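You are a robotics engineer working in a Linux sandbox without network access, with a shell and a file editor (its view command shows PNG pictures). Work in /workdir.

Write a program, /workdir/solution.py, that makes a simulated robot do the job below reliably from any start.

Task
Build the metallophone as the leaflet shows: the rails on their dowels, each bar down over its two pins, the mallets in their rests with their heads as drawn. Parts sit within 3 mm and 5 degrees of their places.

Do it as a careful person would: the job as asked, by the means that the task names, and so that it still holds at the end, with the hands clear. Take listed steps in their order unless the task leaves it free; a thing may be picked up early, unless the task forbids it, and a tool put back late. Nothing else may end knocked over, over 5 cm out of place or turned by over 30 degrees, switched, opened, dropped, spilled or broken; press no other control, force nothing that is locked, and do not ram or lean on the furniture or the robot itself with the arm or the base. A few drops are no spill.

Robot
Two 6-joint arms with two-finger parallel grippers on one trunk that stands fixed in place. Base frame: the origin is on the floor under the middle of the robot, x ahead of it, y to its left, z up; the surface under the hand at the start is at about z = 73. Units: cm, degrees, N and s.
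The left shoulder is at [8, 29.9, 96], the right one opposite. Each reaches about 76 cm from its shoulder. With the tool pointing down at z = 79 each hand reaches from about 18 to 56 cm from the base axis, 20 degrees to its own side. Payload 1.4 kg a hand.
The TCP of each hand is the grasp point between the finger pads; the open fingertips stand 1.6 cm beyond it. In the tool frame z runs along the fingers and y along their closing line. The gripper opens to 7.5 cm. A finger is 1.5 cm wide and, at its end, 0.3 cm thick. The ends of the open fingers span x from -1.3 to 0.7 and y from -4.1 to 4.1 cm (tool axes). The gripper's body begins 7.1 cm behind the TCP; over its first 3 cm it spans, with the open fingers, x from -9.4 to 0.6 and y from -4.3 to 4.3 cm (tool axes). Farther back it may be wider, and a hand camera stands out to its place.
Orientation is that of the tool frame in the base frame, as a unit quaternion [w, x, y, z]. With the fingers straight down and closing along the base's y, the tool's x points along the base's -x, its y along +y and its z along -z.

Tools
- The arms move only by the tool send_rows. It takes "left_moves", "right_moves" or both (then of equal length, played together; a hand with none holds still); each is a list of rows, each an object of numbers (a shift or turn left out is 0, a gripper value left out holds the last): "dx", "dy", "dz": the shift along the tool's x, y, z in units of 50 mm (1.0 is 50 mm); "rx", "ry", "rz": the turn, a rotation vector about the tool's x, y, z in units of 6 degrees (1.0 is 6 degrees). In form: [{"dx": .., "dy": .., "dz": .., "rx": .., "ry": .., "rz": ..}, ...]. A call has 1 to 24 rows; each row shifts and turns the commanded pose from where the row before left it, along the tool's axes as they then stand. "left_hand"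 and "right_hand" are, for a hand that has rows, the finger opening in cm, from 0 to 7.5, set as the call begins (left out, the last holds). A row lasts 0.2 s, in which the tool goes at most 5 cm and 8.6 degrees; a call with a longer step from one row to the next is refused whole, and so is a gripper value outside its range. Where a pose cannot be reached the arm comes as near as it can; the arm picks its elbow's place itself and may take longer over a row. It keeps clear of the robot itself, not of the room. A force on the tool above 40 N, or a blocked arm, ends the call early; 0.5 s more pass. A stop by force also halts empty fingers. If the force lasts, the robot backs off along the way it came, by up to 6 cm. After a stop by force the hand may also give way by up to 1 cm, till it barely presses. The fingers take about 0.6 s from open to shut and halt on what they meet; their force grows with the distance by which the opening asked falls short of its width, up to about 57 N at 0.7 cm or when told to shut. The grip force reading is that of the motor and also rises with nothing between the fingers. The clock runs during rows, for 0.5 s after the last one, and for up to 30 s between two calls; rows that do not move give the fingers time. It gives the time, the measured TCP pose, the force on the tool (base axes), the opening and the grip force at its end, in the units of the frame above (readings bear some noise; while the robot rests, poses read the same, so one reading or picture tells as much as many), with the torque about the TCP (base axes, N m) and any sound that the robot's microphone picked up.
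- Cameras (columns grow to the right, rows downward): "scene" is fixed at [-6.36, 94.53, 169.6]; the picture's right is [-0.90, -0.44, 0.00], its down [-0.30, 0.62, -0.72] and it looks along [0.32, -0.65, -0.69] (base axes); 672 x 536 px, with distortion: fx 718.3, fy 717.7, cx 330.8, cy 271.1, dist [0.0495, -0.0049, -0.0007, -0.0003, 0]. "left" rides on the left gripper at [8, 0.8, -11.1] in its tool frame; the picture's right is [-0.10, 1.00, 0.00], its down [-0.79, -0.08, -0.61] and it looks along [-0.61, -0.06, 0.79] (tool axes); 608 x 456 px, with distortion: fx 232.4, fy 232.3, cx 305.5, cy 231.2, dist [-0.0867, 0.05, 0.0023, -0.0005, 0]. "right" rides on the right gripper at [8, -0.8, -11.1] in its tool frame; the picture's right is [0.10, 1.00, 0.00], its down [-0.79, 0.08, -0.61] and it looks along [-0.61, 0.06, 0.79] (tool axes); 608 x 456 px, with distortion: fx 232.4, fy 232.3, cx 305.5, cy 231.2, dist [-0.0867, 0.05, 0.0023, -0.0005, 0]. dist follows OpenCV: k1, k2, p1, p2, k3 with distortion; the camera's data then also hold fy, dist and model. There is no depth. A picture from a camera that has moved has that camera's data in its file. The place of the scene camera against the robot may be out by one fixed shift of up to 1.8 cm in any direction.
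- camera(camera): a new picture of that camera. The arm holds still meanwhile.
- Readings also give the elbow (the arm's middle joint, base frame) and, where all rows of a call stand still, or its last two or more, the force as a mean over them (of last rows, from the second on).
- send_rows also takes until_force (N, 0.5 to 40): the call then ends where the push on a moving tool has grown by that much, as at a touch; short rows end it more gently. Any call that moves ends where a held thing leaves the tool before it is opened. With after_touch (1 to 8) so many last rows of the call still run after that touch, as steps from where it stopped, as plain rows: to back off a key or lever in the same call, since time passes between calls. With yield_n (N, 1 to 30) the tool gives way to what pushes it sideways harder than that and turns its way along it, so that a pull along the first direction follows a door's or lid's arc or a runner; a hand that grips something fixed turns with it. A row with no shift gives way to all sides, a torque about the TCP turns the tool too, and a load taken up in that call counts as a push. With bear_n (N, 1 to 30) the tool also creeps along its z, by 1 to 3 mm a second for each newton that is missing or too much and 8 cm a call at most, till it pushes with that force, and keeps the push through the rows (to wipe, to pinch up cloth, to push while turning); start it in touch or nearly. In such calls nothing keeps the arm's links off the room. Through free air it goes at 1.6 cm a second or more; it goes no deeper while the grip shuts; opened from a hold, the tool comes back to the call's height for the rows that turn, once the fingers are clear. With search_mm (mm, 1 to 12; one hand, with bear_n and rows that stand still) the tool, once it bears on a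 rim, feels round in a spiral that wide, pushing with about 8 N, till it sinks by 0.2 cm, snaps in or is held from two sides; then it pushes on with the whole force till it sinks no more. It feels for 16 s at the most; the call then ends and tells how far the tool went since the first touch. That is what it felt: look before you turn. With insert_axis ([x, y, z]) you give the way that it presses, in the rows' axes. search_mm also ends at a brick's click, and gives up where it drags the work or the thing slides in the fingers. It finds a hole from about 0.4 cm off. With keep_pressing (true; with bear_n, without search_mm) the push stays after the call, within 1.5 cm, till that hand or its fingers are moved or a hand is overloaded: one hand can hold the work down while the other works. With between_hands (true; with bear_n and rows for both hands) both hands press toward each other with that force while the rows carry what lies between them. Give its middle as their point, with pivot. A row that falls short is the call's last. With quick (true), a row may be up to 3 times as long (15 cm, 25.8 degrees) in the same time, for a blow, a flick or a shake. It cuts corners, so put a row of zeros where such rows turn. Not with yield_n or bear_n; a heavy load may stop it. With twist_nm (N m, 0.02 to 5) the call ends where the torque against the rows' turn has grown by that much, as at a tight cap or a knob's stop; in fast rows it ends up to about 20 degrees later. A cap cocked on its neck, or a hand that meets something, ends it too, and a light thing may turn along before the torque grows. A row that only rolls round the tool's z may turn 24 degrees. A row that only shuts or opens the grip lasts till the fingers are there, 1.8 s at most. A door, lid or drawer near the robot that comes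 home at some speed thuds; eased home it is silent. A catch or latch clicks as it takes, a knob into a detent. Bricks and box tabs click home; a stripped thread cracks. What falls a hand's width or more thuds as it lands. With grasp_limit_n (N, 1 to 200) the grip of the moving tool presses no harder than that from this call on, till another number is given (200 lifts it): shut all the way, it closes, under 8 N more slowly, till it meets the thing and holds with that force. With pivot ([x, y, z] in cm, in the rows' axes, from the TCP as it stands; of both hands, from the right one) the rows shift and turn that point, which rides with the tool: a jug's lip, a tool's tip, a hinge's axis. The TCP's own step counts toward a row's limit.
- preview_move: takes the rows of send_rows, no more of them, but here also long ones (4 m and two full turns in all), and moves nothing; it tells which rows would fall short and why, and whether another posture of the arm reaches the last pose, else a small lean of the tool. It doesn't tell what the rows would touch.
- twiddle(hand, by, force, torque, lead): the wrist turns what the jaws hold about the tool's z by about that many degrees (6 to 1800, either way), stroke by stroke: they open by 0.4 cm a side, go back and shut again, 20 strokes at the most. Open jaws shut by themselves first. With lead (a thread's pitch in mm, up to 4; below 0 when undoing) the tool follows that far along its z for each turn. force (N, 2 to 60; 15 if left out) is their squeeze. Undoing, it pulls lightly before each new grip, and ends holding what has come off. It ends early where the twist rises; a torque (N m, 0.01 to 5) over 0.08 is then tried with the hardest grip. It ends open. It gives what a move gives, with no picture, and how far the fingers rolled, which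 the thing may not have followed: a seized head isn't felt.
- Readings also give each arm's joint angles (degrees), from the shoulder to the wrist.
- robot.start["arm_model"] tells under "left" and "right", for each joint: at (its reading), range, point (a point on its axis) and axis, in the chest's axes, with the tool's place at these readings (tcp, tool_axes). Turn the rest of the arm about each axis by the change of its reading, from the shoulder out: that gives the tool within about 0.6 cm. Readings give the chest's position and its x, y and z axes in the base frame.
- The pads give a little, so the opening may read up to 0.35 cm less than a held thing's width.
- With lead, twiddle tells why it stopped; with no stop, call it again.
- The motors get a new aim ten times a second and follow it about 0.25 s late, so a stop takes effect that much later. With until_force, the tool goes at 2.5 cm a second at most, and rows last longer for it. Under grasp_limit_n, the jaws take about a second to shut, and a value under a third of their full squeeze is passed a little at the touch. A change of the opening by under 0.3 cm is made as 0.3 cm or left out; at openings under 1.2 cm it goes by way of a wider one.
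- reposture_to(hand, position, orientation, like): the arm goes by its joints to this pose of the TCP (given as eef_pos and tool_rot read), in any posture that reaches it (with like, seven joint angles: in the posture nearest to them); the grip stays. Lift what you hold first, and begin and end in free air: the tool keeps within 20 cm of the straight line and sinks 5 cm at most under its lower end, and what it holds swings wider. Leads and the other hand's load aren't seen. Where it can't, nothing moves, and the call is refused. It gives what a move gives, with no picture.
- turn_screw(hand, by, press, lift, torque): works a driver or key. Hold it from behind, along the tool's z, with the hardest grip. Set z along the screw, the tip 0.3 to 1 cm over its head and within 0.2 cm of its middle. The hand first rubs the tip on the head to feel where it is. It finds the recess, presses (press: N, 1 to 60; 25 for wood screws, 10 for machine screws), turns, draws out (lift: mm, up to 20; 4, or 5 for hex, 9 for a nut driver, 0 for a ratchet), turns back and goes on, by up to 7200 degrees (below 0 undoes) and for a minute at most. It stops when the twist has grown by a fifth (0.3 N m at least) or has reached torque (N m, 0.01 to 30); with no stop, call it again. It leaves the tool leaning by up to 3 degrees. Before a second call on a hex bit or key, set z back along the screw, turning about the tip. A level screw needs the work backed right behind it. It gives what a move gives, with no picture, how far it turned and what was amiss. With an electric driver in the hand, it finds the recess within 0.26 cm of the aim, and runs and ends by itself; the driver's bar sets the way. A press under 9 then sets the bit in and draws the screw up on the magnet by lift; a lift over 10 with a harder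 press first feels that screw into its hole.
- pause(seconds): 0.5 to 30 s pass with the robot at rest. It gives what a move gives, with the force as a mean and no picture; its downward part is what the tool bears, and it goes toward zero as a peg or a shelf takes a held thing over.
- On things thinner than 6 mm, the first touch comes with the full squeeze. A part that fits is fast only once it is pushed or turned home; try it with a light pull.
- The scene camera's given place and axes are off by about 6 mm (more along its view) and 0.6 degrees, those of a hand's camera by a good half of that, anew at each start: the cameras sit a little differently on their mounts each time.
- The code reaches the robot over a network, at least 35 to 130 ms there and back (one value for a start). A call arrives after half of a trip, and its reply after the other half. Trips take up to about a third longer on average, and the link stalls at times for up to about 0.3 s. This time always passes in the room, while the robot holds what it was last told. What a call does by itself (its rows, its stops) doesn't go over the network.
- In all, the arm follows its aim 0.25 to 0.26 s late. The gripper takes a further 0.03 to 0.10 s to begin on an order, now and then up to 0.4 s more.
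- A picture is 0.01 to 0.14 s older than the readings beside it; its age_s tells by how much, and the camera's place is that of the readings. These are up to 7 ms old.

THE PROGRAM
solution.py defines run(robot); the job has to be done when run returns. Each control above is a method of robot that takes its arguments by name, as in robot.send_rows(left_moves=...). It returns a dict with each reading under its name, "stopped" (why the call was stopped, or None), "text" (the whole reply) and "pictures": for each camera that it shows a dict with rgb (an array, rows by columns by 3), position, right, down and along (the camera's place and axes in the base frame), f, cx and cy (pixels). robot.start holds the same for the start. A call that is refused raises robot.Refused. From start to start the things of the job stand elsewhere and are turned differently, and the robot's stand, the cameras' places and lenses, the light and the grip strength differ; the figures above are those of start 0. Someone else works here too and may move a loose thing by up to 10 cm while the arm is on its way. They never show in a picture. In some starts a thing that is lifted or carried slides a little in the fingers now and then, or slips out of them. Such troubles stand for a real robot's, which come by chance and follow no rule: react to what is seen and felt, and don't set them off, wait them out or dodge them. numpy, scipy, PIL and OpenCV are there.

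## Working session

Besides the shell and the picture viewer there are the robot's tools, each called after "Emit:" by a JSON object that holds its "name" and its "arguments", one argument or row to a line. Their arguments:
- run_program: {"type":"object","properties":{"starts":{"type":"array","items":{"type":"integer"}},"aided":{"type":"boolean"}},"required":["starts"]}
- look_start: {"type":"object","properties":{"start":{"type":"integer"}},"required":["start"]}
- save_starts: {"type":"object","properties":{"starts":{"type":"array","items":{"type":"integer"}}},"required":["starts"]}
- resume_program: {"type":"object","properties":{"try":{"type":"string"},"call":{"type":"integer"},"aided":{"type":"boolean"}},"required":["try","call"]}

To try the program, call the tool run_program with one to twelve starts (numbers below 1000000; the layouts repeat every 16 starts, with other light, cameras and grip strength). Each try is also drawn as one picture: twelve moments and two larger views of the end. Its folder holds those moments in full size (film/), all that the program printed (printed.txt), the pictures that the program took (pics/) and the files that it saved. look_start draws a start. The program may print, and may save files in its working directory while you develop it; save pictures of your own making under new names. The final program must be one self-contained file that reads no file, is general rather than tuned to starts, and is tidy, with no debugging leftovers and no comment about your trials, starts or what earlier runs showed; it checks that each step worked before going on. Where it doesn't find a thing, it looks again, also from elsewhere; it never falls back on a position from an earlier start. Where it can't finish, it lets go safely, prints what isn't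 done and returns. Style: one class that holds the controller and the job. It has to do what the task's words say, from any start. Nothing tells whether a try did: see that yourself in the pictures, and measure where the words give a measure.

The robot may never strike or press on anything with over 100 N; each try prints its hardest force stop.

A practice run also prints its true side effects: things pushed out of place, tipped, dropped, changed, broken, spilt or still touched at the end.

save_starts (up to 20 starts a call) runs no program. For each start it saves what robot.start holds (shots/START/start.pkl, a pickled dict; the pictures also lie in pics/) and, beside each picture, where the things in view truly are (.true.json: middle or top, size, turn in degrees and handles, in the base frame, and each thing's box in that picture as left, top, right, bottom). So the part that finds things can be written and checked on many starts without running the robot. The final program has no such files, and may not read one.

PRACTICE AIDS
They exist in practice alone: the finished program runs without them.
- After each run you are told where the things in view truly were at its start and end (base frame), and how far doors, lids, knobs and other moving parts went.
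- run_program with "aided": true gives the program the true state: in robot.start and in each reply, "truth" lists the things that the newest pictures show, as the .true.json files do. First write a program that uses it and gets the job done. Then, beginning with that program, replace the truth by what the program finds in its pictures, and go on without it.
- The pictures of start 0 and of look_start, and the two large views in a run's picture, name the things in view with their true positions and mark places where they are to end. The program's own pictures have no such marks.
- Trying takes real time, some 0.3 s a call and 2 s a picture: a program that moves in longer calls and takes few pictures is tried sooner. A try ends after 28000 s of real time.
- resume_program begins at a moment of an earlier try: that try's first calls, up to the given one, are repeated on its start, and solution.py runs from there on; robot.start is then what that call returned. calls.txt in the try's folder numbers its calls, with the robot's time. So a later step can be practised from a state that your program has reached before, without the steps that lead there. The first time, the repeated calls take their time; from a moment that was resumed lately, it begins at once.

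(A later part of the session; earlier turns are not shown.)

Emit:
{"name": "run_program", "arguments": {
  "starts": [0,15]
}}

```text
start 0: the program ran to its end; ended at 640 s after 332 calls; force stops 0; side effects: none; picture: runs/015_start0/film.png
truly, at the start (base frame, cm): pin rail middle [28.7, 9.0, 75.3], turned -90.0 degrees; pin rail middle [23.5, 9.0, 75.3], turned -90.0 degrees; tone bar middle [39.4, -19.5, 75.3], turned 0.0 degrees; tone bar middle [44.8, 37.5, 75.3], turned 0.0 degrees; tone bar middle [50.2, -19.5, 75.3], turned 0.0 degrees; tone bar middle [34.0, 37.5, 75.3], turned 0.0 degrees; tone bar middle [34.0, -19.5, 75.3], turned 0.0 degrees; tone bar middle [50.2, 37.5, 75.3], turned 0.0 degrees; tone bar middle [44.8, -19.5, 75.3], turned 0.0 degrees; tone bar middle [39.4, 37.5, 75.3], turned 0.0 degrees; lesson mallet middle [25.4, 37.0, 75.4], turned 90.0 degrees; lesson mallet middle [25.4, -19.0, 75.4], turned -90.0 degrees; metallophone work board middle [36.5, 9.0, 74.4], turned -90.0 degrees; metallophone sound box middle [42.3, 9.0, 76.2], turned -90.0 degrees
truly, at the end (base frame, cm): pin rail middle [48.7, 9.0, 78.7], turned -93.0 degrees; pin rail middle [42.3, 9.0, 78.7], turned -88.0 degrees; tone bar middle [45.5, 22.5, 79.1], turned -90.0 degrees; tone bar middle [45.6, 18.7, 79.1], turned -90.0 degrees; tone bar middle [45.6, 14.9, 79.1], turned -90.0 degrees; tone bar middle [45.6, 11.0, 79.1], turned -90.0 degrees; tone bar middle [45.5, 7.2, 79.1], turned -90.0 degrees; tone bar middle [45.5, 3.3, 79.1], turned -90.0 degrees; tone bar middle [45.5, -0.5, 79.1], turned -90.0 degrees; tone bar middle [45.6, -4.4, 79.1], turned -90.0 degrees; lesson mallet middle [37.4, 9.3, 76.2], turned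 90.0 degrees; lesson mallet middle [34.5, 9.2, 76.2], turned -91.0 degrees; yellow choir t-shirt middle [53.0, -45.4, 76.3], its own corners (two of the hem, then the upper outer ends) [[46.4, -45.7, 73.1], [52.0, -45.9, 73.1], [55.8, -55.3, 73.1], [47.2, -37.6, 73.6]], the middle of its top edge [61.2, -46.0, 73.2], 20% lying open; metallophone work board middle [36.5, 9.0, 74.4], turned -90.0 degrees; orange record cloth middle [52.8, 61.3, 75.0], its own corners [[51.5, 60.5, 73.1], [45.5, 54.0, 73.6], [59.5, 55.0, 73.1], [57.0, 68.8, 73.1]], 29% lying open; metallophone sound box middle [42.3, 9.0, 76.2], turned -90.0 degrees
 0.80 slip 0.10/0.6  F1
291  559  route mallet left final c0 t10/0 l12/28  0s
293  566   watch True w0.57 cam 0.69/522 d0.27/0.3 box 0.68/504 -0.3,-0.1,0.1 0.85 slip 0.08/0.5 off [ 3.4  1.  30.2  1.5  1.1 29.6] F3
295  568   watch True w0.57 cam 0.68/512 d0.18/0.3 box 0.67/494 -0.3,-0.1,0.1 0.85 slip 0.02/0.1 off [ 1.8 -1.4 18.   0.9 -1.4 18.4] F1
297  571   watch True w0.57 cam 0.65/470 d0.02/0.2 box 0.64/451 -0.3,-0.1,0.1 0.85 slip 0.00/0.0 off [-0.1  1.1  9.7 -0.2  1.1  9.2] F1
299  574   watch True w0.57 cam 0.66/486 d0.04/0.1 box 0.66/473 -0.3,-0.1,0.1 0.84 slip 0.01/0.0 off [ 0.5 -0.1 10.8  0.2 -0.1 11.1] F1
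301  577   watch True w0.57 cam 0.66/466 d0.03/0.1 box 0.65/450 -0.3,-0.1,0.1 0.85 slip 0.01/0.1 off [1.2 0.7 6.3 0.8 0.7 6.5] F4
301  577   CIRCLE
303  582   watch True w0.57 cam 0.66/449 d0.03/0.1 box 0.65/432 -0.3,-0.1,0.1 0.85 slip 0.01/0.1 off [-0.2  2.4  0.6 -0.9  2.4 -0.1] F3
306  586   confirm mallet True True cam 0.67/518 d0.06/0.2 box 0.67/500 -0.3,-0.1,0.1 0.85 0.85 [-0.2  2.3 -0.  -0.6  2.3 -0.1]
306  586 ROUTE mallet right final c0 t0/0 l10/14  0s
309  598   recheck True cam 0.80/469 d0.21/0.4 box 0.79/122 -0.3,0.5,0.2 0.83 0.83 [-0.14 -0.06  0.    0.   -0.    0.01]
311  600   recheck True cam 0.79/398 d0.08/0.3 box 0.80/114 -0.3,0.8,0.2 0.82 0.82 [ 0.01 -0.02  0.    0.   -0.    0.14]
316  608   watch True w0.57 cam 0.79/396 d0.07/0.1 box 0.80/118 -0.3,1.0,0.2 0.84 slip 0.15/0.2  F2
316  608  route mallet right final c0 t1/0 l11/14  0s
318  614   watch True w0.57 cam 0.72/624 d0.20/0.5 box 0.71/601 -0.3,1.0,0.2 0.80 slip 0.05/0.4 off [ 4.  -0.2 30.4  2.8 -0.2 30.7] F4
320  617   watch True w0.57 cam 0.73/585 d0.04/0.1 box 0.72/566 -0.3,1.0,0.2 0.76 slip 0.03/0.1 off [ 2.2  0.2 18.4  2.   0.2 18.4] F1
322  619   watch True w0.57 cam 0.72/559 d0.03/0.0 box 0.71/539 -0.3,1.0,0.2 0.77 slip 0.02/0.1 off [-0.9 -0.2  9.7 -1.3 -0.2  9.3] F1
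324  622   watch True w0.57 cam 0.70/540 d0.08/0.1 box 0.70/523 -0.3,1.0,0.2 0.79 slip 0.01/0.1 off [-0.1  0.3  8.6 -0.6  0.3  7.9] F3
326  625   watch True w0.57 cam 0.71/535 d0.07/0.1 box 0.71/520 -0.3,1.0,0.2 0.79 slip 0.02/0.1 off [-0.6  0.   6.4 -1.3 -0.   5.5] F1
326  625   CIRCLE
328  630   watch True w0.57 cam 0.71/490 d0.13/0.1 box 0.70/473 -0.3,1.0,0.2 0.80 slip 0.06/0.3 off [-1.8  2.   0.2 -2.   2.  -0.6] F3
331  634   confirm mallet True True cam 0.73/605 d0.06/0.1 box 0.73/585 -0.3,1.0,0.2 0.78 0.79 [-1.5  2.   0.   0.3  1.9 -0. ]
The metallophone is built.
calls 332 pictures 126 clock 640.4

start 15: the program ran to its end; ended at 719 s after 392 calls; force stops 0; side effects: none; picture: runs/015_start15/film.png
truly, at the start (base frame, cm): pin rail middle [23.7, -1.0, 75.3], turned -90.0 degrees; pin rail middle [18.5, -1.0, 75.3], turned -90.0 degrees; tone bar middle [34.4, -29.5, 75.3], turned 0.0 degrees; tone bar middle [39.8, 27.5, 75.3], turned 0.0 degrees; tone bar middle [45.2, -29.5, 75.3], turned 0.0 degrees; tone bar middle [29.0, 27.5, 75.3], turned 0.0 degrees; tone bar middle [29.0, -29.5, 75.3], turned 0.0 degrees; tone bar middle [45.2, 27.5, 75.3], turned 0.0 degrees; tone bar middle [39.8, -29.5, 75.3], turned 0.0 degrees; tone bar middle [34.4, 27.5, 75.3], turned 0.0 degrees; lesson mallet middle [20.4, 27.0, 75.4], turned 90.0 degrees; lesson mallet middle [20.4, -29.0, 75.4], turned -90.0 degrees; metallophone sound box middle [37.3, -1.0, 76.2], turned -90.0 degrees; metallophone work board middle [31.5, -1.0, 74.4], turned -90.0 degrees; metallophone leaflet middle [64.1, -11.0, 86.3], turned -96.0 degrees; orange record cloth middle [47.8, 51.3, 75.0], its own corners [[46.5, 50.5, 73.1], [40.5, 44.1, 73.6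], [54.5, 45.0, 73.1], [52.0, 58.8, 73.1]], 29% lying open
truly, at the end (base frame, cm): pin rail middle [43.7, -0.9, 78.7], turned -92.0 degrees; pin rail middle [37.4, -0.9, 78.7], turned -88.0 degrees; tone bar middle [40.5, 12.5, 79.1], turned -90.0 degrees; tone bar middle [40.5, 8.6, 79.1], turned -90.0 degrees; tone bar middle [40.4, 4.9, 79.1], turned -90.0 degrees; tone bar middle [40.6, 1.0, 79.1], turned -90.0 degrees; tone bar middle [40.6, -2.9, 79.1], turned -90.0 degrees; tone bar middle [40.7, -6.5, 79.1], turned -90.0 degrees; tone bar middle [40.5, -10.5, 79.1], turned -90.0 degrees; tone bar middle [40.7, -14.3, 79.1], turned -90.0 degrees; lesson mallet middle [32.3, -1.0, 76.2], turned 89.0 degrees; lesson mallet middle [29.6, -1.0, 76.6], turned -92.0 degrees; orange record cloth middle [47.8, 51.3, 75.0], its own corners [[46.5, 50.5, 73.1], [40.5, 44.1, 73.6], [54.5, 45.0, 73.1], [52.0, 58.8, 73.1]], 29% lying open; yellow choir t-shirt middle [48.0, -55.4, 76.3], its own corners (two of the hem, then the upper outer ends) [[41.4, -55.7, 73.1], [47.1, -55.9, 73.1], [50.8, -65.2, 73.1], [42.3, -47.6, 73.6]], the middle of its top edge [56.2, -56.0, 73.2], 20% lying open
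 failed right cam 0.59/309 d0.00/0.0
356  651   watch False w0.56 cam 0.59/309 d0.00/0.0 0.82 slip 0.02/0.1 off [-0.3 -0.4 16.7 -0.2 -0.4 16.9] F1
356  651  SEAT FAILED
356  651  route mallet right final c0 t23/22 l28/28  0s
358  654   watch True w0.56 cam 0.60/342 d0.05/0.1 box 0.59/316 -0.3,0.1,0.1 0.83 slip 0.01/0.0 off [-0.7 -1.6 24.3 -0.5 -1.6 23.5] F2
360  656    locate failed right cam 0.60/307 d0.00/0.0
360  656    box hunt 0.5 True cam 0.60/307 d0.00/0.0 box 0.58/277 -1.0,0.2,0.0
360  656    locate failed right cam 0.59/307 d0.00/0.0
360  656    locate failed right cam 0.59/308 d0.00/0.0
360  656   watch False w0.56 cam 0.59/308 d0.00/0.0 0.83 slip 0.01/0.0 off [ 0.5 -0.6 16.2  0.5 -0.6 16. ] F0
360  656  SEAT FAILED
360  656 ABANDON 0.56
362  660   watch True w0.56 cam 0.65/163 d0.06/0.2 box 0.64/148 -1.0,0.2,0.0 0.83 slip 0.03/0.2  F2
366  668 FIND mallet [-9.92 -0.09  0.82]
369  673   spot mallet [-10.37   0.02   0.63] -92 tilt 2 0.52/0.00 0.10/0.85 0.81 cam 0.78/969 d0.10/0.1 box 0.67/291 -0.7,0.1,0.0 
369  673  found True
369  673 ROUTE mallet right final c7 t20/20 l29/23  2s
371  682   recheck True cam 0.63/191 d0.09/0.1 box 0.64/184 -0.7,0.1,0.0 0.81 0.81 [ 0.03  0.02  0.   -0.01  0.   -0.13]
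373  684    locate failed right cam 0.57/108 d0.00/0.0
373  684   recheck True cam 0.59/111 d0.16/0.6 0.81 0.81 [ 0.03 -0.15 -0.    0.01 -0.   -0.03]
378  692    locate failed right cam 0.58/105 d0.00/0.0
378  692    locate failed right cam 0.60/108 d0.00/0.0
378  692   watch True w0.56 cam 0.59/107 d0.15/0.8 0.80 slip 0.14/0.7  F0
378  692  route mallet right final c0 t21/20 l29/23  0s
380  695   watch True w0.56 cam 0.67/410 d0.21/0.2 box 0.66/325 -0.6,0.1,0.1 0.80 slip 0.04/0.3 off [-0.3  4.7 26.7 -0.9  4.7 27.6] F1
382  698   watch True w0.56 cam 0.66/401 d0.20/0.2 box 0.65/382 -0.7,0.1,0.1 0.83 slip 0.02/0.1 off [ 1.1 -0.9 13.5  1.5 -0.9 13.5] F1
384  701   watch True w0.56 cam 0.67/304 d0.02/0.1 box 0.66/279 -0.6,0.1,0.1 0.83 slip 0.01/0.0 off [ 0.1 -0.3 11.7  0.5 -0.3 11.3] F1
386  703   watch True w0.56 cam 0.65/261 d0.04/0.1 box 0.64/240 -0.6,0.1,0.1 0.79 slip 0.09/0.6 off [-1.  -0.2  3.7 -0.3 -0.2  4.6] F3
386  703   CIRCLE
388  708   watch True w0.56 cam 0.65/255 d0.03/0.1 box 0.64/234 -0.7,0.1,0.1 0.82 slip 0.08/0.5 off [-1.8 -0.2  1.8 -0.9 -0.2  3.3] F4
391  712   confirm mallet True True cam 0.65/352 d0.06/0.1 box 0.64/327 -0.7,0.1,0.1 0.81 0.83 [-2.1 -0.1  0.  -0.7 -0.1  0. ]
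The metallophone is built.
calls 392 pictures 149 clock 718.5
```

```bash
cd /workdir && ls runs && cut -c1-190 runs/015_start0/printed.txt | head -150
```

```text
002_start8
003_start7
004_start7
005_start7
006_start0
007_start0
008_start0
009_start1
010_start0
011_start0
012_start15
013_start15
014_start0
015_start0
015_start15
  6   11   spot rail [-13.06   0.08  -0.  ] 90 tilt 0 0.83/0.72 0.39/0.66 0.83 cam 0.71/754 d0.10/0.5 box 0.74/381 0.1,-0.1,0.0 
  6   11   spot rail [-7.83  0.04 -0.  ] 90 tilt 0 0.83/0.72 0.61/0.60 0.83 cam 0.71/754 d0.10/0.5 box 0.74/381 0.1,-0.1,0.0 
  6   11   spot red bar [  2.82 -28.42   1.2 ] 90 tilt 0 0.86/1.00 0.76/0.52 0.86 cam 0.71/754 d0.10/0.5 box 0.74/381 0.1,-0.1,0.0 up 0.21
  6   11   spot yellow bar [ 13.57 -28.42   1.2 ] 90 tilt 0 0.61/0.35 0.77/0.57 0.87 cam 0.71/754 d0.10/0.5 box 0.74/381 0.1,-0.1,0.0 up 0.20
  6   11   spot green bar [-2.59 28.51  1.2 ] 90 tilt 0 0.54/0.58 0.54/0.47 0.86 cam 0.71/754 d0.10/0.5 box 0.74/381 0.1,-0.1,0.0 up 0.58
  6   11   spot purple bar [  8.2  -28.44   1.2 ] 89 tilt 0 0.65/0.59 0.65/0.49 0.86 cam 0.71/754 d0.10/0.5 box 0.74/381 0.1,-0.1,0.0 up 0.06
  6   11   spot pink bar [ 2.79 28.52  1.2 ] 90 tilt 0 0.86/1.00 0.48/0.48 0.86 cam 0.71/754 d0.10/0.5 box 0.74/381 0.1,-0.1,0.0 up 0.25
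  6   11   spot mallet [-11.1   28.16   1.42] 90 tilt 0 0.60/0.00 0.52/0.00 0.82 cam 0.71/754 d0.10/0.5 box 0.74/381 0.1,-0.1,0.0 
  8   20   spot orange bar [ 8.22 28.53  1.2 ] 90 tilt 0 0.32/0.86 0.27/0.75 0.80 cam 0.81/821 d0.33/0.4 box 0.82/546 0.0,-0.2,0.1 up 0.15
  8   20   spot blue bar [13.61 28.55  1.2 ] 90 tilt 0 0.42/0.43 0.39/0.41 0.86 cam 0.81/821 d0.33/0.4 box 0.82/546 0.0,-0.2,0.1 up 0.59
 11   29   spot teal bar [ -2.57 -28.48   1.2 ] 90 tilt 0 0.40/0.51 0.52/0.47 0.85 cam 0.77/1156 d1.01/3.3 box 0.73/375 0.1,0.0,0.1 up 0.17
 11   29   spot mallet [-11.1  -28.1    1.42] -90 tilt 0 0.50/0.00 0.53/0.09 0.83 cam 0.77/1156 d1.01/3.3 box 0.73/375 0.1,0.0,0.1 
 13   34 ROUTE rail left final c2 t0/0 l20/11  0s
 16   42   recheck True cam 0.78/1118 d0.14/0.4 box 0.60/142 0.1,0.4,-0.0 0.84 0.84 [-0.03  0.01 -0.    0.   -0.   -0.02]
 18   45   recheck True cam 0.78/1035 d0.04/0.0 box 0.50/72 0.1,0.4,-0.0 0.84 0.83 [ 0.03  0.01 -0.   -0.    0.    0.01]
 23   54    box hunt 0.5 False cam 0.78/1063 d0.06/0.3 box 0.54/80 0.1,0.4,-0.0 box 0.57/84 0.1,0.4,-0.0
 23   54    box hunt 3 False cam 0.78/1063 d0.06/0.3 box 0.54/80 0.1,0.4,-0.0 box 0.57/84 0.1,0.4,-0.0 box 0.57/83 0.1,0.4,-0.0
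 23   54   watch True w4.07 cam 0.78/1063 d0.06/0.3 box 0.54/80 0.1,0.4,-0.0 box 0.57/84 0.1,0.4,-0.0 box 0.57/83 0.1,0.4,-0.0 0.81 slip 0.05/0.2  F1
 23   54  route rail left final c1 t1/0 l20/10  0s
 25   59   watch True w4.07 cam 0.76/388 d0.13/0.3 box 0.76/267 0.1,0.4,0.0 0.82 slip 0.01/0.1 off [ 2.3 -2.7 32.8  0.3 -2.6 32. ] F2
 27   62   watch True w4.07 cam 0.78/365 d0.04/0.1 box 0.78/259 -0.1,0.4,-0.0 0.74 slip 0.01/0.0 off [-1.9  0.7 16.  -0.9  0.6 14.4] F1
 29   65   watch True w4.07 cam 0.78/352 d0.02/0.1 box 0.78/246 -0.2,0.4,-0.0 0.73 slip 0.02/0.0 off [ 1.8  0.2 18.5 -0.4  0.3 18.3] F1
 31   68   watch True w4.07 cam 0.77/355 d0.02/0.1 box 0.78/253 -0.2,0.4,-0.0 0.74 slip 0.00/0.0 off [ 0.6 -0.2 15.3 -0.7 -0.2 15.6] F1
 33   70   watch True w4.07 cam 0.78/360 d0.04/0.1 box 0.80/283 -0.3,0.4,-0.1 0.73 slip 0.00/0.1 off [-0.4 -0.2  5.6 -0.1 -0.2  5.7] F1
 35   72   watch True w4.07 cam 0.79/374 d0.03/0.1 box 0.80/302 -0.3,0.4,-0.1 0.73 slip 0.01/0.1 off [-0.3 -0.2  1.   0.1 -0.2  1.1] F1
 38   77   confirm rail True True cam 0.70/573 d0.03/0.1 box 0.67/404 -0.4,0.4,-0.1 0.78 0.78 [-0.2 -0.3  0.  -0.2 -0.3 -0. ]
 38   77 ROUTE rail left final c7 t5/5 l20/18  0s
 40   82   recheck True cam 0.79/662 d0.11/0.2 box 0.38/12 -0.4,0.4,-0.1 0.85 0.85 [-0.07 -0.01  0.    0.    0.    0.03]
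 42   85   recheck True cam 0.79/629 d0.07/0.1 box 0.38/6 -0.4,0.4,-0.1 0.84 0.84 [ 0.01 -0.    0.   -0.    0.    0.  ]
 47   93   watch True w4.07 cam 0.79/627 d0.09/0.2 box 0.40/6 -0.4,0.4,-0.1 0.64 0.64 slip 0.17/0.3  F2
 47   93  route rail left final c5 t5/5 l20/18  0s
 49   98   watch True w4.07 cam 0.77/1016 d0.10/0.3 box 0.76/659 -0.4,0.4,-0.1 0.80 slip 0.01/0.1 off [ 1.6 -3.6 31.8 -0.7 -3.7 35.3] F2
 51  101   watch True w4.07 cam 0.78/976 d0.04/0.1 box 0.77/673 -0.5,0.4,-0.0 0.68 0.68 slip 0.01/0.0 off [ 0.6 -0.2 20.4 -0.3 -0.2 20.7] F1
 53  104   watch True w4.07 cam 0.78/969 d0.01/0.1 box 0.78/676 -0.5,0.4,-0.0 0.67 0.67 slip 0.01/0.1 off [-1.4 -0.6 16.1  0.2 -0.6 16.7] F2
 55  107   watch True w4.07 cam 0.78/957 d0.02/0.1 box 0.77/670 -0.5,0.4,-0.0 0.67 0.67 slip 0.00/0.1 off [-0.9  0.  14.8 -0.7  0.  14.8] F1
 57  111   watch True w4.07 cam 0.78/960 d0.02/0.1 box 0.77/671 -0.5,0.4,-0.0 0.67 0.67 slip 0.00/0.0 off [ 0.1  0.2 16.1  0.3  0.2 16.3] F1
 59  114   watch True w4.07 cam 0.77/913 d0.06/0.1 box 0.77/662 -0.5,0.4,-0.0 0.67 0.67 slip 0.01/0.1 off [-0.1  0.3  8.6  0.3  0.3  9.3] F1
 59  114   CIRCLE
 61  120   watch True w4.07 cam 0.76/839 d0.09/0.1 box 0.76/632 -0.6,0.4,-0.0 0.67 0.71 slip 0.00/0.2 off [-0.1  0.3  0.2 -0.7  0.2 -0.1] F1
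 63  122   watch True w4.07 cam 0.77/841 d0.03/0.1 box 0.76/636 -0.6,0.4,-0.0 0.67 0.71 slip 0.01/0.2 off [-0.1  0.2  0.1 -0.8  0.2 -0.2] F1
 66  127   confirm rail True True cam 0.78/1098 d0.04/0.1 box 0.76/722 -0.6,0.4,-0.0 0.71 0.71 [ 0.   0.3  0.  -0.7  0.3 -0. ]
 66  127 ROUTE red bar right STOP [ -8. -16.   0.] -60 c10 t10/10 l22/15  7s
 69  144   recheck True cam 0.71/549 d0.33/0.7 box 0.79/44 -0.6,0.4,-0.0 0.84 0.83 [-0.09  0.01 -0.   -0.    0.01 -0.31]
 71  147   recheck True cam 0.66/530 d0.04/0.1 box 0.63/28 -0.6,0.4,-0.0 0.83 0.82 [ 0.02  0.01 -0.   -0.    0.   -0.01]
 76  155   watch True w2.09 cam 0.72/529 d0.06/0.1 box 0.82/22 -0.6,0.4,-0.0 0.83 slip 0.10/0.2  F1
 76  155  route red bar right STOP [ -8. -16.   0.] -60 c10 t10/10 l23/15  0s
 79  164   watch True w2.09 cam 0.66/394 d0.14/0.3 box 0.60/228 -0.6,0.5,0.1 0.84 slip 0.04/0.3  F0
 84  172    box hunt 0.5 True cam 0.65/388 d0.08/0.2 box 0.57/213 -0.6,0.5,0.1 box 0.59/224 1.4,0.5,0.0
 84  172   recheck True cam 0.65/388 d0.08/0.2 box 0.57/213 -0.6,0.5,0.1 box 0.59/224 1.4,0.5,0.0 0.85 0.84 [-0.03 -0.3  -0.   -0.    0.    0.02]
 84  172 ROUTE red bar left final c1 t10/10 l27/29 flush 0s
 88  186   recheck True cam 0.74/475 d0.53/0.8 box 0.71/280 1.4,0.5,0.0 0.85 0.85 [ 0.    0.04  0.   -0.   -0.   -0.07]
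 90  189   recheck True cam 0.70/379 d0.20/0.1 box 0.69/282 1.6,0.5,0.0 0.84 0.84 [-0.01 -0.03 -0.    0.    0.    0.19]
 95  197   watch True w2.05 cam 0.70/328 d0.13/0.3 box 0.69/240 1.8,0.5,-0.0 0.85 slip 0.08/0.1  F2
 95  197  route red bar left final c0 t9/10 l26/29  0s
 98  204   watch True w2.05 cam 0.72/830 d0.12/0.2 box 0.74/556 1.7,0.5,0.2 0.71 0.72 slip 0.02/0.1 off [ 0.9 -3.2 34.6  0.9 -2.3 34.4] F1
100  208   watch True w2.05 cam 0.75/834 d0.04/0.1 box 0.75/514 1.7,0.5,0.3 0.78 slip 0.00/0.1 off [-0.4 -0.5 21.9 -0.4 -0.5 22.3] F1
102  211   watch True w2.05 cam 0.76/846 d0.04/0.1 box 0.75/505 1.7,0.6,0.4 0.75 slip 0.01/0.1 off [ 0.2 -0.1 16.3  0.2 -0.  16.4] F1
104  214   watch True w2.05 cam 0.76/844 d0.04/0.1 box 0.75/496 1.7,0.5,0.4 0.74 slip 0.01/0.1 off [ 0.4 -0.3  6.4  0.4 -0.2  6.4] F1
106  216   watch True w2.05 cam 0.76/839 d0.09/0.1 box 0.74/473 1.7,0.5,0.4 0.74 slip 0.01/0.1 off [ 0.4 -0.4 -0.6  0.4 -0.2 -0.5] F2
109  220   confirm red bar True True cam 0.73/870 d0.08/0.1 box 0.70/525 1.6,0.5,0.5 0.75 0.74 [-0.1 -0.4 -0.  -0.1 -0.2 -0. ]
109  220 ROUTE orange bar left final c0 t10/10 l28/28  0s
112  227   recheck True cam 0.70/494 d0.33/0.6 box none 0.85 0.85 [-0.01  0.01  0.   -0.    0.   -0.51]
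114  230   recheck True cam 0.70/504 d0.07/0.2 box none 0.84 0.84 [-0.    0.01  0.    0.   -0.    0.05]
119  238   watch True w2.09 cam 0.73/498 d0.05/0.0 box none 0.83 slip 0.14/0.3  F1
119  238  route orange bar left final c0 t10/10 l29/28  0s
121  243   watch True w2.09 cam 0.76/899 d0.23/0.4 box 0.75/629 1.6,0.5,0.5 0.63 0.64 slip 0.24/0.2 off [ 0.3  4.3 37.2  0.3  3.3 37. ] F2
123  247   watch True w2.09 cam 0.76/882 d0.18/0.2 box 0.75/620 1.6,0.5,0.5 0.63 0.63 slip 0.12/0.3 off [ 1.9 -1.4 22.   1.9 -1.7 22.2] F1
125  250   watch True w2.09 cam 0.77/866 d0.03/0.1 box 0.77/614 1.6,0.5,0.5 0.68 0.69 slip 0.06/0.2 off [ 0.7 -0.2 15.6  0.7  0.3 15.5] F1
127  252   watch True w2.09 cam 0.77/832 d0.04/0.1 box 0.76/588 1.6,0.5,0.5 0.69 0.67 slip 0.03/0.2 off [0.5 0.1 5.8 0.5 0.4 5.5] F1
129  255   watch True w2.09 cam 0.76/768 d0.03/0.1 box 0.75/555 1.6,0.5,0.5 0.69 0.69 slip 0.02/0.1 off [ 0.7  0.  -0.1  0.7  0.4 -0.4] F2
132  259   confirm orange bar True True cam 0.73/901 d0.04/0.1 box 0.72/631 1.6,0.5,0.5 0.68 0.67 [ 0.5  0.2 -0.   0.5  0.5 -0. ]
132  259 ROUTE yellow bar right final c3 t31/31 l20/11  0s
135  269   recheck True cam 0.71/811 d0.13/0.2 box 0.69/292 0.8,0.5,0.3 0.82 0.82 [-0.05 -0.09  0.   -0.   -0.   -0.66]
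137  272   recheck True cam 0.72/662 d0.08/0.2 box 0.73/175 0.3,0.6,0.2 0.82 0.81 [ 0.   -0.    0.    0.   -0.   -0.03]
142  280   watch True w2.09 cam 0.75/604 d0.08/0.2 box 0.68/122 -0.0,0.8,0.1 0.82 slip 0.11/1.8  F1
142  280  route yellow bar right final c1 t31/31 l19/10  0s
145  288   watch True w2.09 cam 0.76/898 d0.48/0.8 box 0.74/685 -0.0,0.8,0.1 0.71 0.72 slip 0.04/1.5 off [-2.8 -6.  28.7 -2.8 -6.9 29.3] F1
147  292   watch True w2.09 cam 0.76/872 d0.09/0.1 box 0.74/676 0.0,0.9,0.1 0.74 slip 0.13/0.9 off [-2.  -1.  21.2 -2.  -1.2 21.5] F2
149  294   watch True w2.09 cam 0.76/850 d0.04/0.0 box 0.75/669 0.0,0.9,0.1 0.74 slip 0.09/0.7 off [ 0.5 -0.2 20.1  0.5 -0.4 20.2] F1
151  298   watch True w2.09 cam 0.69/821 d0.03/0.1 box 0.67/685 0.0,0.9,0.1 0.68 0.68 slip 0.03/0.5 off [-0.  -0.6  5.6 -0.  -0.3  5.7] F2
153  300   watch True w2.09 cam 0.71/802 d0.04/0.1 box 0.69/667 0.0,0.9,0.1 0.63 0.63 slip 0.02/0.3 off [ 0.  -0.1  1.2  0.   0.2  1.3] F1
156  304   confirm yellow bar True True cam 0.73/779 d0.07/0.0 box 0.70/593 0.0,0.9,0.0 0.65 0.65 [0.9 0.4 0.  0.9 0.4 0. ]
156  304 ROUTE green bar left final c0 t10/10 l17/24  0s
160  317   recheck True cam 0.72/506 d0.12/0.4 box none 0.84 0.84 [-0.03 -0.06 -0.   -0.    0.   -0.18]
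162  320   recheck True cam 0.71/515 d0.05/0.1 box none 0.83 0.82 [ 0.04  0.01 -0.    0.    0.    0.  ]
167  328   watch True w2.09 cam 0.75/517 d0.09/0.1 box none 0.72 slip 0.11/0.2  F2
167  328  route green bar left final c0 t10/10 l17/24  0s
169  334   watch True w2.09 cam 0.74/1017 d0.14/0.1 box 0.73/854 0.0,0.8,0.1 0.71 0.72 slip 0.05/0.3 off [ 2.1  4.1 35.6  2.1  3.7 35.3] F2
171  337   watch True w2.09 cam 0.74/1018 d0.19/0.3 box 0.73/879 0.0,0.8,0.1 0.68 0.69 slip 0.04/0.2 off [-1.  -0.5 20.9 -1.  -0.4 21.2] F1
173  340   watch True w2.09 cam 0.74/991 d0.05/0.1 box 0.73/877 0.0,0.8,0.1 0.69 0.69 slip 0.02/0.2 off [-0.5  0.2 15.1 -0.5  0.2 15.4] F2
175  343   watch True w2.09 cam 0.73/995 d0.02/0.0 box 0.73/913 0.0,0.8,0.1 0.69 0.68 slip 0.01/0.1 off [0.8 0.4 7.5 0.8 0.3 7.6] F1
177  346   watch True w2.09 cam 0.74/975 d0.04/0.1 box 0.74/909 0.0,0.8,0.1 0.67 0.67 slip 0.05/0.5 off [ 1.4  0.5  0.5  1.4  0.5 -0. ] F1
180  350   confirm green bar True True cam 0.73/1042 d0.07/0.1 box 0.72/884 0.0,0.8,0.1 0.73 0.73 [1.3 0.6 0.  1.3 0.6 0. ]
180  350 ROUTE teal bar right final c0 t25/25 l15/15  0s
183  360   recheck True cam 0.68/659 d0.05/0.3 box 0.67/200 -0.1,1.2,0.1 0.83 0.82 [-0.02 -0.02 -0.   -0.    0.01 -0.1 ]
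185  363   recheck True cam 0.68/553 d0.05/0.1 box 0.69/121 -0.2,1.4,0.0 0.82 0.81 [ 0.01  0.   -0.    0.    0.    0.02]
190  371   watch True w2.05 cam 0.73/605 d0.09/0.2 box 0.78/177 -0.2,1.6,0.1 0.84 slip 0.04/0.1  F1
190  371  route teal bar right final c0 t25/25 l15/15  0s
193  379   watch True w2.05 cam 0.74/991 d0.06/0.1 box 0.74/904 -0.2,1.5,0.1 0.78 slip 0.09/0.3 off [ 0.5 -1.4 37.4  0.5 -1.2 37.3] F1
195  382   watch True w2.05 cam 0.75/1006 d0.05/0.1 box 0.74/924 -0.2,1.5,0.1 0.74 slip 0.05/0.1 off [-0.  -1.  21.7 -0.  -1.1 21.7] F0
197  386   watch True w2.05 cam 0.76/996 d0.06/0.1 box 0.76/928 -0.2,1.5,0.1 0.78 slip 0.01/0.1 off [-0.9  1.  15.2 -0.9  0.8 15.4] F1
199  389   watch True w2.05 cam 0.75/987 d0.04/0.0 box 0.75/918 -0.2,1.5,0.0 0.77 slip 0.03/0.3 off [ 1.4  0.1 18.3  1.4  0.3 17.9] F2
201  392   watch True w2.05 cam 0.75/991 d0.07/0.0 box 0.75/917 -0.2,1.5,0.0 0.75 slip 0.02/0.3 off [-0.2  0.7 17.3 -0.2  0.7 17.5] F5
203  395   watch True w2.05 cam 0.75/955 d0.03/0.1 box 0.75/902 -0.2,1.4,0.0 0.70 0.71 slip 0.01/0.2 off [-1.2  0.7  4.9 -1.2  0.7  5.2] F1
205  397   watch True w2.05 cam 0.75/943 d0.05/0.0 box 0.75/898 -0.2,1.4,0.0 0.68 0.68 slip 0.02/0.2 off [-0.7  1.4  0.4 -0.7  1.3  0.3] F1
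208  402   confirm teal bar True True cam 0.72/1004 d0.07/0.1 box 0.71/911 -0.1,1.4,0.0 0.64 0.62 [-0.5  1.3  0.  -0.5  1.4  0. ]
208  402 ROUTE blue bar left final c0 t10/10 l24/18  0s
211  414   recheck True cam 0.74/427 d0.11/0.3 box none 0.85 0.85 [-0.06 -0.05  0.   -0.   -0.   -0.81]
213  416   recheck True cam 0.73/400 d0.17/0.2 box none 0.85 0.84 [ 0.   -0.    0.    0.   -0.    0.05]
218  424   watch True w2.09 cam 0.79/392 d0.03/0.1 box none 0.81 slip 0.14/0.7  F2
218  424  route blue bar left final c0 t10/10 l23/17  0s
221  431   watch True w2.09 cam 0.75/1086 d0.22/0.2 box 0.74/899 -0.2,1.3,0.0 0.83 slip 0.06/0.3 off [ 2.   3.3 35.7  2.   2.5 35.7] F1
223  434   watch True w2.09 cam 0.76/1074 d0.17/0.3 box 0.74/884 -0.2,1.3,0.0 0.82 slip 0.04/0.6 off [-0.1 -1.9 21.9 -0.1 -1.3 21.3] F1
225  438   watch True w2.09 cam 0.75/1043 d0.06/0.1 box 0.74/878 -0.2,1.3,0.0 0.75 slip 0.01/0.0 off [-0.8  0.1 16.  -0.8 -0.3 16.4] F5
227  441   watch True w2.09 cam 0.76/1032 d0.04/0.1 box 0.75/877 -0.2,1.3,0.0 0.75 slip 0.02/0.2 off [-0.1  0.5  6.6 -0.1  0.   6.7] F1
229  443   watch True w2.09 cam 0.76/1016 d0.01/0.1 box 0.75/875 -0.2,1.2,0.0 0.72 0.71 slip 0.04/0.1 off [-0.   1.1  0.5 -0.   0.7  0.5] F2
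232  448   confirm blue bar True True cam 0.74/1077 d0.08/0.1 box 0.73/906 -0.2,1.2,0.0 0.72 0.72 [-0.4  0.9 -0.  -0.4  0.7 -0. ]
232  448 ROUTE purple bar right final c0 t10/10 l28/15  0s
235  459   recheck True cam 0.75/448 d0.06/0.1 box 0.81/58 -0.2,1.2,0.0 0.80 0.80 [-0.06 -0.09 -0.    0.    0.    0.41]
237  461   recheck True cam 0.72/363 d0.07/0.1 box 0.69/11 -0.2,1.2,0.0 0.78 0.77 [ 0.01  0.01 -0.   -0.   -0.   -0.1 ]
242  470   watch True w2.09 cam 0.77/360 d0.04/0.2 box none 0.81 slip 0.09/0.1  F1
242  470  route purple bar right final c0 t10/10 l29/15  0s
245  476   watch True w2.09 cam 0.77/1112 d0.11/0.2 box 0.76/931 -0.2,1.1,0.0 0.72 slip 0.05/0.2 off [ 2.  -0.5 36.   2.   0.  35.7] F2
247  480   watch True w2.09 cam 0.77/1068 d0.02/0.1 box 0.76/897 -0.2,1.1,0.0 0.75 slip 0.05/0.4 off [-0.2  0.2 19.7 -0.2  0.4 19.4] F0
249  483   watch True w2.09 cam 0.77/1066 d0.03/0.1 box 0.76/902 -0.2,1.1,0.0 0.73 slip 0.01/0.3 off [ 0.7  0.2 18.1  0.7  0.2 17.8] F1
251  486   watch True w2.09 cam 0.77/1040 d0.08/0.2 box 0.77/895 -0.2,1.0,0.0 0.70 0.70 slip 0.01/0.3 off [-0.1 -0.1  4.7 -0.1 -0.1  4.9] F6
253  488   watch True w2.09 cam 0.77/1029 d0.08/0.1 box 0.76/890 -0.2,1.0,0.0 0.66 0.66 slip 0.01/0.1 off [0.5 0.6 1.1 0.5 0.5 1.2] F1
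256  493   confirm purple bar True True cam 0.73/1111 d0.04/0.1 box 0.71/927 -0.2,1.0,0.1 0.66 0.66 [0.7 0.6 0.  0.7 0.6 0. ]
256  493 ROUTE pink bar left final c0 t20/20 l21/15  0s
259  504   recheck True cam 0.71/449 d0.05/0.2 box none 0.81 0.81 [-0.02 -0.1  -0.   -0.   -0.    0.12]
261  507   recheck True cam 0.72/415 d0.11/0.2 box none 0.76 0.75 [-0.    0.03 -0.   -0.    0.   -0.01]
266  515   watch True w2.05 cam 0.76/419 d0.09/0.1 box none 0.74 slip 0.10/0.3  F2
266  515  route pink bar left final c0 t20/20 l22/15  0s
269  523   watch True w2.05 cam 0.79/1077 d0.13/0.3 box 0.77/823 -0.2,1.0,0.1 0.77 slip 0.02/0.3 off [ 3.   1.1 36.2  3.   1.  36. ] F2
271  526   watch True w2.05 cam 0.78/1023 d0.17/0.2 box 0.76/774 -0.2,1.0,0.1 0.77 slip 0.01/0.1 off [ 0.4 -0.5 20.8  0.4 -0.4 20.9] F1
273  529   watch True w2.05 cam 0.78/1004 d0.04/0.1 box 0.76/756 -0.2,1.0,0.1 0.79 slip 0.03/0.3 off [-0.2  0.2 18.5 -0.2 -0.1 18.4] F2
275  532   watch True w2.05 cam 0.78/962 d0.04/0.1 box 0.76/721 -0.2,0.9,0.1 0.81 slip 0.02/0.1 off [0.3 0.6 6.  0.3 0.3 6. ] F1
277  534   watch True w2.05 cam 0.78/930 d0.02/0.1 box 0.76/698 -0.2,0.9,0.1 0.76 slip 0.00/0.2 off [0.8 1.  0.5 0.8 0.7 0.4] F1
280  539   confirm pink bar True True cam 0.75/1051 d0.07/0.1 box 0.73/799 -0.3,0.9,0.1 0.76 0.76 [1.2 0.6 0.  1.2 0.5 0. ]
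280  539 ROUTE mallet left final c1 t10/10 l11/27  0s
284  548   recheck True cam 0.77/457 d0.26/0.4 box 0.74/173 -0.3,0.4,0.1 0.82 0.82 [-0.21  0.05  0.   -0.   -0.    0.04]
286  551   recheck True cam 0.76/338 d0.02/0.2 box 0.69/95 -0.3,0.4,0.1 0.82 0.81 [ 0.    0.04  0.   -0.   -0.   -0.41]
291  559   watch True w0.57 cam 0.76/348 d0.05/0.0 box 0.71/107 -0.3,-0.1,0.0 0.80 slip 0.10/0.6  F1
291  559  route mallet left final c0 t10/0 l12/28  0s
293  566   watch True w0.57 cam 0.69/522 d0.27/0.3 box 0.68/504 -0.3,-0.1,0.1 0.85 slip 0.08/0.5 off [ 3.4  1.  30.2  1.5  1.1 29.6] F3
295  568   watch True w0.57 cam 0.68/512 d0.18/0.3 box 0.67/494 -0.3,-0.1,0.1 0.85 slip 0.02/0.1 off [ 1.8 -1.4 18.   0.9 -1.4 18.4] F1
297  571   watch True w0.57 cam 0.65/470 d0.02/0.2 box 0.64/451 -0.3,-0.1,0.1 0.85 slip 0.00/0.0 off [-0.1  1.1  9.7 -0.2  1.1  9.2] F1
299  574   watch True w0.57 cam 0.66/486 d0.04/0.1 box 0.66/473 -0.3,-0.1,0.1 0.84 slip 0.01/0.0 off [ 0.5 -0.1 10.8  0.2 -0.1 11.1] F1
301  577   watch True w0.57 cam 0.66/466 d0.03/0.1 box 0.65/450 -0.3,-0.1,0.1 0.85 slip 0.01/0.1 off [1.2 0.7 6.3 0.8 0.7 6.5] F4
301  577   CIRCLE
```

View /workdir/runs/015_start0/film.png

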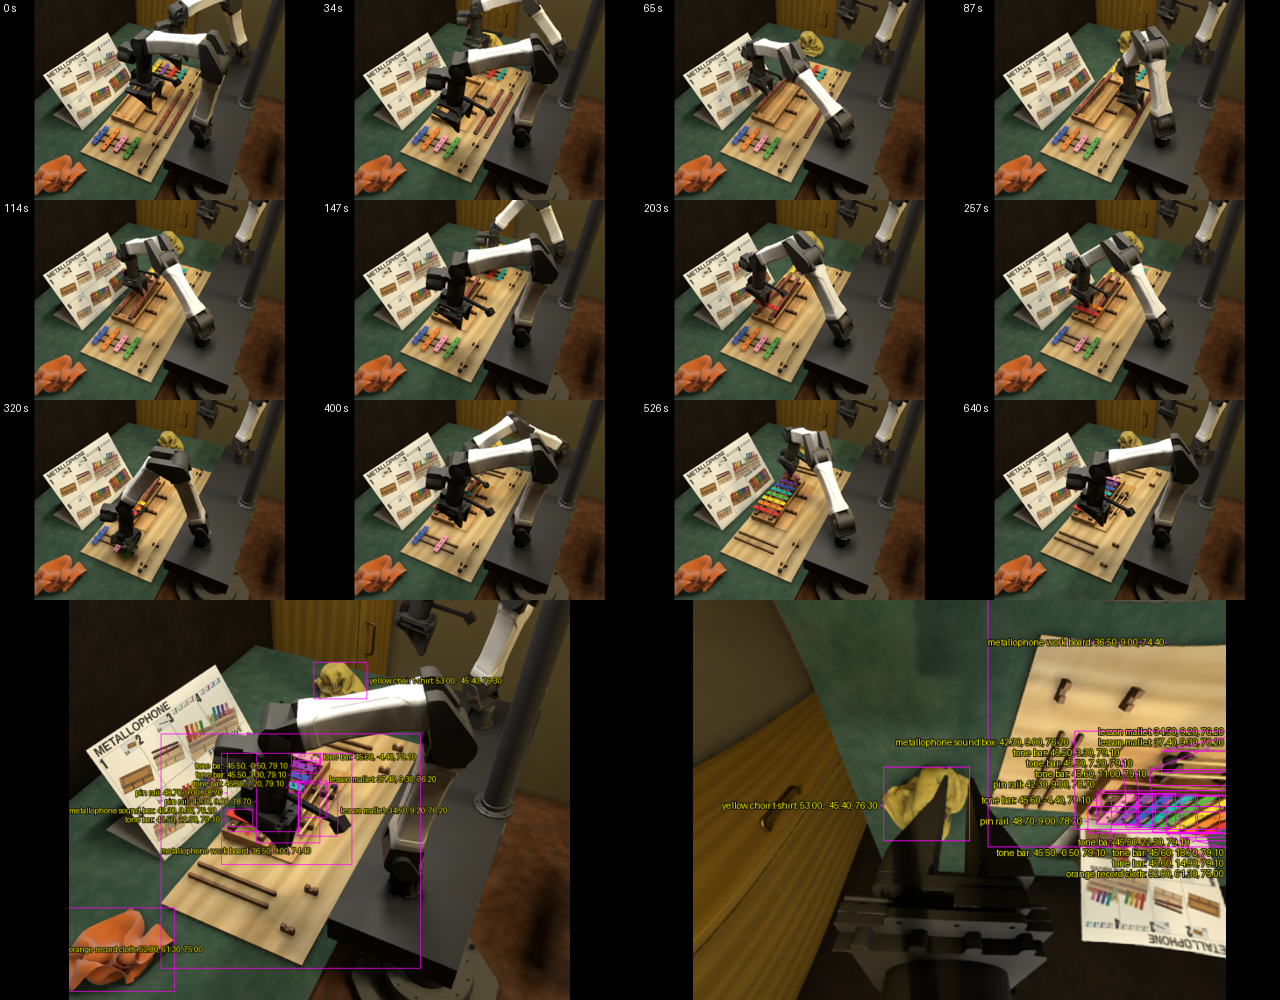

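```bash
cd /workdir && cat dev/m.py; grep -n "mallet" runs/015_start15/printed.txt | cut -c1-200; awk '$1>=318 && $1<=356' runs/015_start15/printed.txt | cut -c1-180; ls runs/015_start15 | head -5
```

```text
import sys,cv2,numpy as np,glob
run=glob.glob('/workdir/runs/%s*'%sys.argv[1])[0];ims=[]
for n in sys.argv[2:]:
    im=cv2.imread('%s/o%03d.jpg'%(run,int(n)));im=cv2.resize(im[60:760,150:1066],None,fx=.66,fy=.66,interpolation=cv2.INTER_AREA)
    im=(255*(im/255.)**.75).astype(np.uint8);cv2.putText(im,n,(5,25),0,.8,(0,255,255),2);ims.append(im)
c=min(3,len(ims)) if len(ims)!=4 else 2
while len(ims)%c:ims.append(ims[0]*0)
cv2.imwrite('/workdir/v/a.png',np.vstack([np.hstack(ims[i:i+c]) for i in range(0,len(ims),c)]))
5:  6   11   spot mallet [-11.16  28.14   1.42] 90 tilt 0 0.81/1.00 0.21/0.53 0.81 cam 0.71/686 d0.50/1.1 box 0.75/465 -0.1,-0.1,0.1 
11: 11   30   spot mallet [-11.06 -28.1    1.42] -90 tilt 0 0.56/0.00 0.56/0.00 0.82 cam 0.77/906 d0.63/5.8 box 0.76/334 0.1,-0.1,-0.0 
152:305  561 ROUTE mallet left final c2 t30/5 l14/29  0s
156:316  581  route mallet left final c1 t31/5 l15/30  0s
165:333  610   confirm mallet True True cam 0.66/520 d0.08/0.1 box 0.66/501 -0.3,0.1,0.2 0.81 0.81 [ 0.2 -0.4  0.1 -1.8 -0.4 -1. ]
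166:333  610 ROUTE mallet right final c1 t31/22 l14/28  0s
170:344  632  route mallet right final c0 t32/23 l14/28  0s
181:352  645  route mallet right final c0 t23/23 l29/28  0s
190:356  651  route mallet right final c0 t23/22 l28/28  0s
200:366  668 FIND mallet [-9.92 -0.09  0.82]
201:369  673   spot mallet [-10.37   0.02   0.63] -92 tilt 2 0.52/0.00 0.10/0.85 0.81 cam 0.78/969 d0.10/0.1 box 0.67/291 -0.7,0.1,0.0 
203:369  673 ROUTE mallet right final c7 t20/20 l29/23  2s
210:378  692  route mallet right final c0 t21/20 l29/23  0s
217:391  712   confirm mallet True True cam 0.65/352 d0.06/0.1 box 0.64/327 -0.7,0.1,0.1 0.81 0.83 [-2.1 -0.1  0.  -0.7 -0.1  0. ]
318  587   watch True w0.56 cam 0.67/543 d0.21/0.4 box 0.67/527 -0.3,0.1,0.2 0.79 slip 0.09/0.5 off [ 1.8  1.8 29.   1.2  1.8 28.6] F1
320  589   watch True w0.56 cam 0.67/475 d0.11/0.2 box 0.67/463 -0.3,0.1,0.2 0.83 slip 0.08/0.6 off [-0.3  0.8 14.5 -2.   0.8 13.7] F1
322  592   watch True w0.56 cam 0.66/466 d0.07/0.1 box 0.66/455 -0.3,0.1,0.2 0.83 slip 0.01/0.1 off [ 0.4 -1.4 11.5  0.4 -1.4 12.2] F2
324  595   watch True w0.56 cam 0.65/456 d0.01/0.1 box 0.65/447 -0.3,0.1,0.2 0.81 slip 0.00/0.1 off [ 0.6 -0.9 10.6  0.8 -0.9 11.1] F1
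326  598   watch True w0.56 cam 0.66/472 d0.01/0.1 box 0.67/459 -0.3,0.1,0.2 0.82 slip 0.01/0.1 off [ 0.1  0.2 10.8 -0.   0.2 10.5] F1
328  600   watch True w0.56 cam 0.66/436 d0.02/0.1 box 0.66/423 -0.3,0.1,0.2 0.84 slip 0.02/0.1 off [ 0.7 -0.7  4.3  0.4 -0.7  4.1] F4
328  600   CIRCLE
330  606   watch True w0.56 cam 0.66/434 d0.02/0.1 box 0.66/423 -0.3,0.1,0.2 0.83 slip 0.09/0.5 off [ 0.5 -0.3  0.  -0.3 -0.3  1.1] F3
333  610   confirm mallet True True cam 0.66/520 d0.08/0.1 box 0.66/501 -0.3,0.1,0.2 0.81 0.81 [ 0.2 -0.4  0.1 -1.8 -0.4 -1. ]
333  610 ROUTE mallet right final c1 t31/22 l14/28  0s
337  622   recheck True cam 0.76/192 d0.23/0.4 box none 0.81 0.80 [-0.08 -0.19  0.    0.   -0.    0.72]
339  624   recheck True cam 0.74/163 d0.06/0.2 box none 0.79 0.77 [ 0.01  0.01  0.    0.   -0.   -0.15]
344  632   watch True w0.56 cam 0.76/156 d0.04/0.2 box none 0.74 slip 0.19/1.0  F2
344  632  route mallet right final c0 t32/23 l14/28  0s
346  638   watch True w0.56 cam 0.61/355 d0.14/0.1 box 0.60/327 -0.4,0.1,0.2 0.81 slip 0.14/0.9 off [ 5.3 -0.1 29.1  2.8 -0.2 29.5] F1
348  640   watch True w0.56 cam 0.62/310 d0.06/0.1 box 0.60/281 -0.3,0.1,0.2 0.84 slip 0.05/0.4 off [ 0.8 -0.6 14.8 -0.4 -0.6 14.6] F1
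350  643   watch True w0.56 cam 0.60/296 d0.04/0.1 box 0.59/271 -0.3,0.1,0.2 0.82 slip 0.02/0.1 off [-0.1 -0.1 11.2 -0.  -0.1 11.1] F2
352  645    locate failed right cam 0.57/256 d0.00/0.0
352  645    box hunt 0.5 False cam 0.57/256 d0.00/0.0 box 0.54/230 -0.3,0.1,0.2
352  645    box hunt 3 False cam 0.57/256 d0.00/0.0 box 0.54/230 -0.3,0.1,0.2 box 0.54/229 -0.3,0.1,0.2
352  645    locate failed right cam 0.57/259 d0.00/0.0
352  645    locate failed right cam 0.57/259 d0.00/0.0
352  645   watch False w0.56 cam 0.57/259 d0.00/0.0 0.84 slip 0.06/0.4 off [-0.8 -0.3  3.2 -0.4 -0.3  4.3] F2
352  645  SEAT FAILED
352  645  route mallet right final c0 t23/23 l29/28  0s
354  648   watch True w0.56 cam 0.61/362 d0.07/0.2 box 0.59/333 -0.3,0.1,0.1 0.81 slip 0.04/0.2 off [-0.5  0.1 24.9 -0.3  0.1 25.5] F2
356  651    locate failed right cam 0.59/309 d0.00/0.0
356  651    box hunt 0.5 False cam 0.59/309 d0.00/0.0 box 0.58/284 -0.3,0.1,0.1
356  651    box hunt 3 False cam 0.59/309 d0.00/0.0 box 0.58/284 -0.3,0.1,0.1 box 0.58/284 -0.3,0.1,0.1
356  651    locate failed right cam 0.59/307 d0.00/0.0
356  651    locate failed right cam 0.59/309 d0.00/0.0
356  651   watch False w0.56 cam 0.59/309 d0.00/0.0 0.82 slip 0.02/0.1 off [-0.3 -0.4 16.7 -0.2 -0.4 16.9] F1
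356  651  SEAT FAILED
356  651  route mallet right final c0 t23/22 l28/28  0s
calls.txt
film
film.png
log.pkl
o015.jpg
```

```bash
cd /workdir && ls runs/015_start15/pics | tail -5; python3 - <<'E'
import cv2,numpy as np
ims=[]
for r,n in (('015_start15',384),('015_start15',388),('015_start15',391),('015_start0',326),('015_start0',328),('015_start0',331)):
    im=cv2.imread(f'runs/{r}/o{n:03d}.jpg');im=im[100:700,200:1016]
    im=(255*(im/255.)**.75).astype(np.uint8);cv2.putText(im,f'{r} {n}',(5,25),0,.8,(0,255,255),2);ims.append(im)
cv2.imwrite('v/a.png',np.vstack([np.hstack(ims[i:i+2]) for i in (0,2,4)]))
E
```

```text
434_right.png
436_right.json
436_right.png
439_right.json
439_right.png
```

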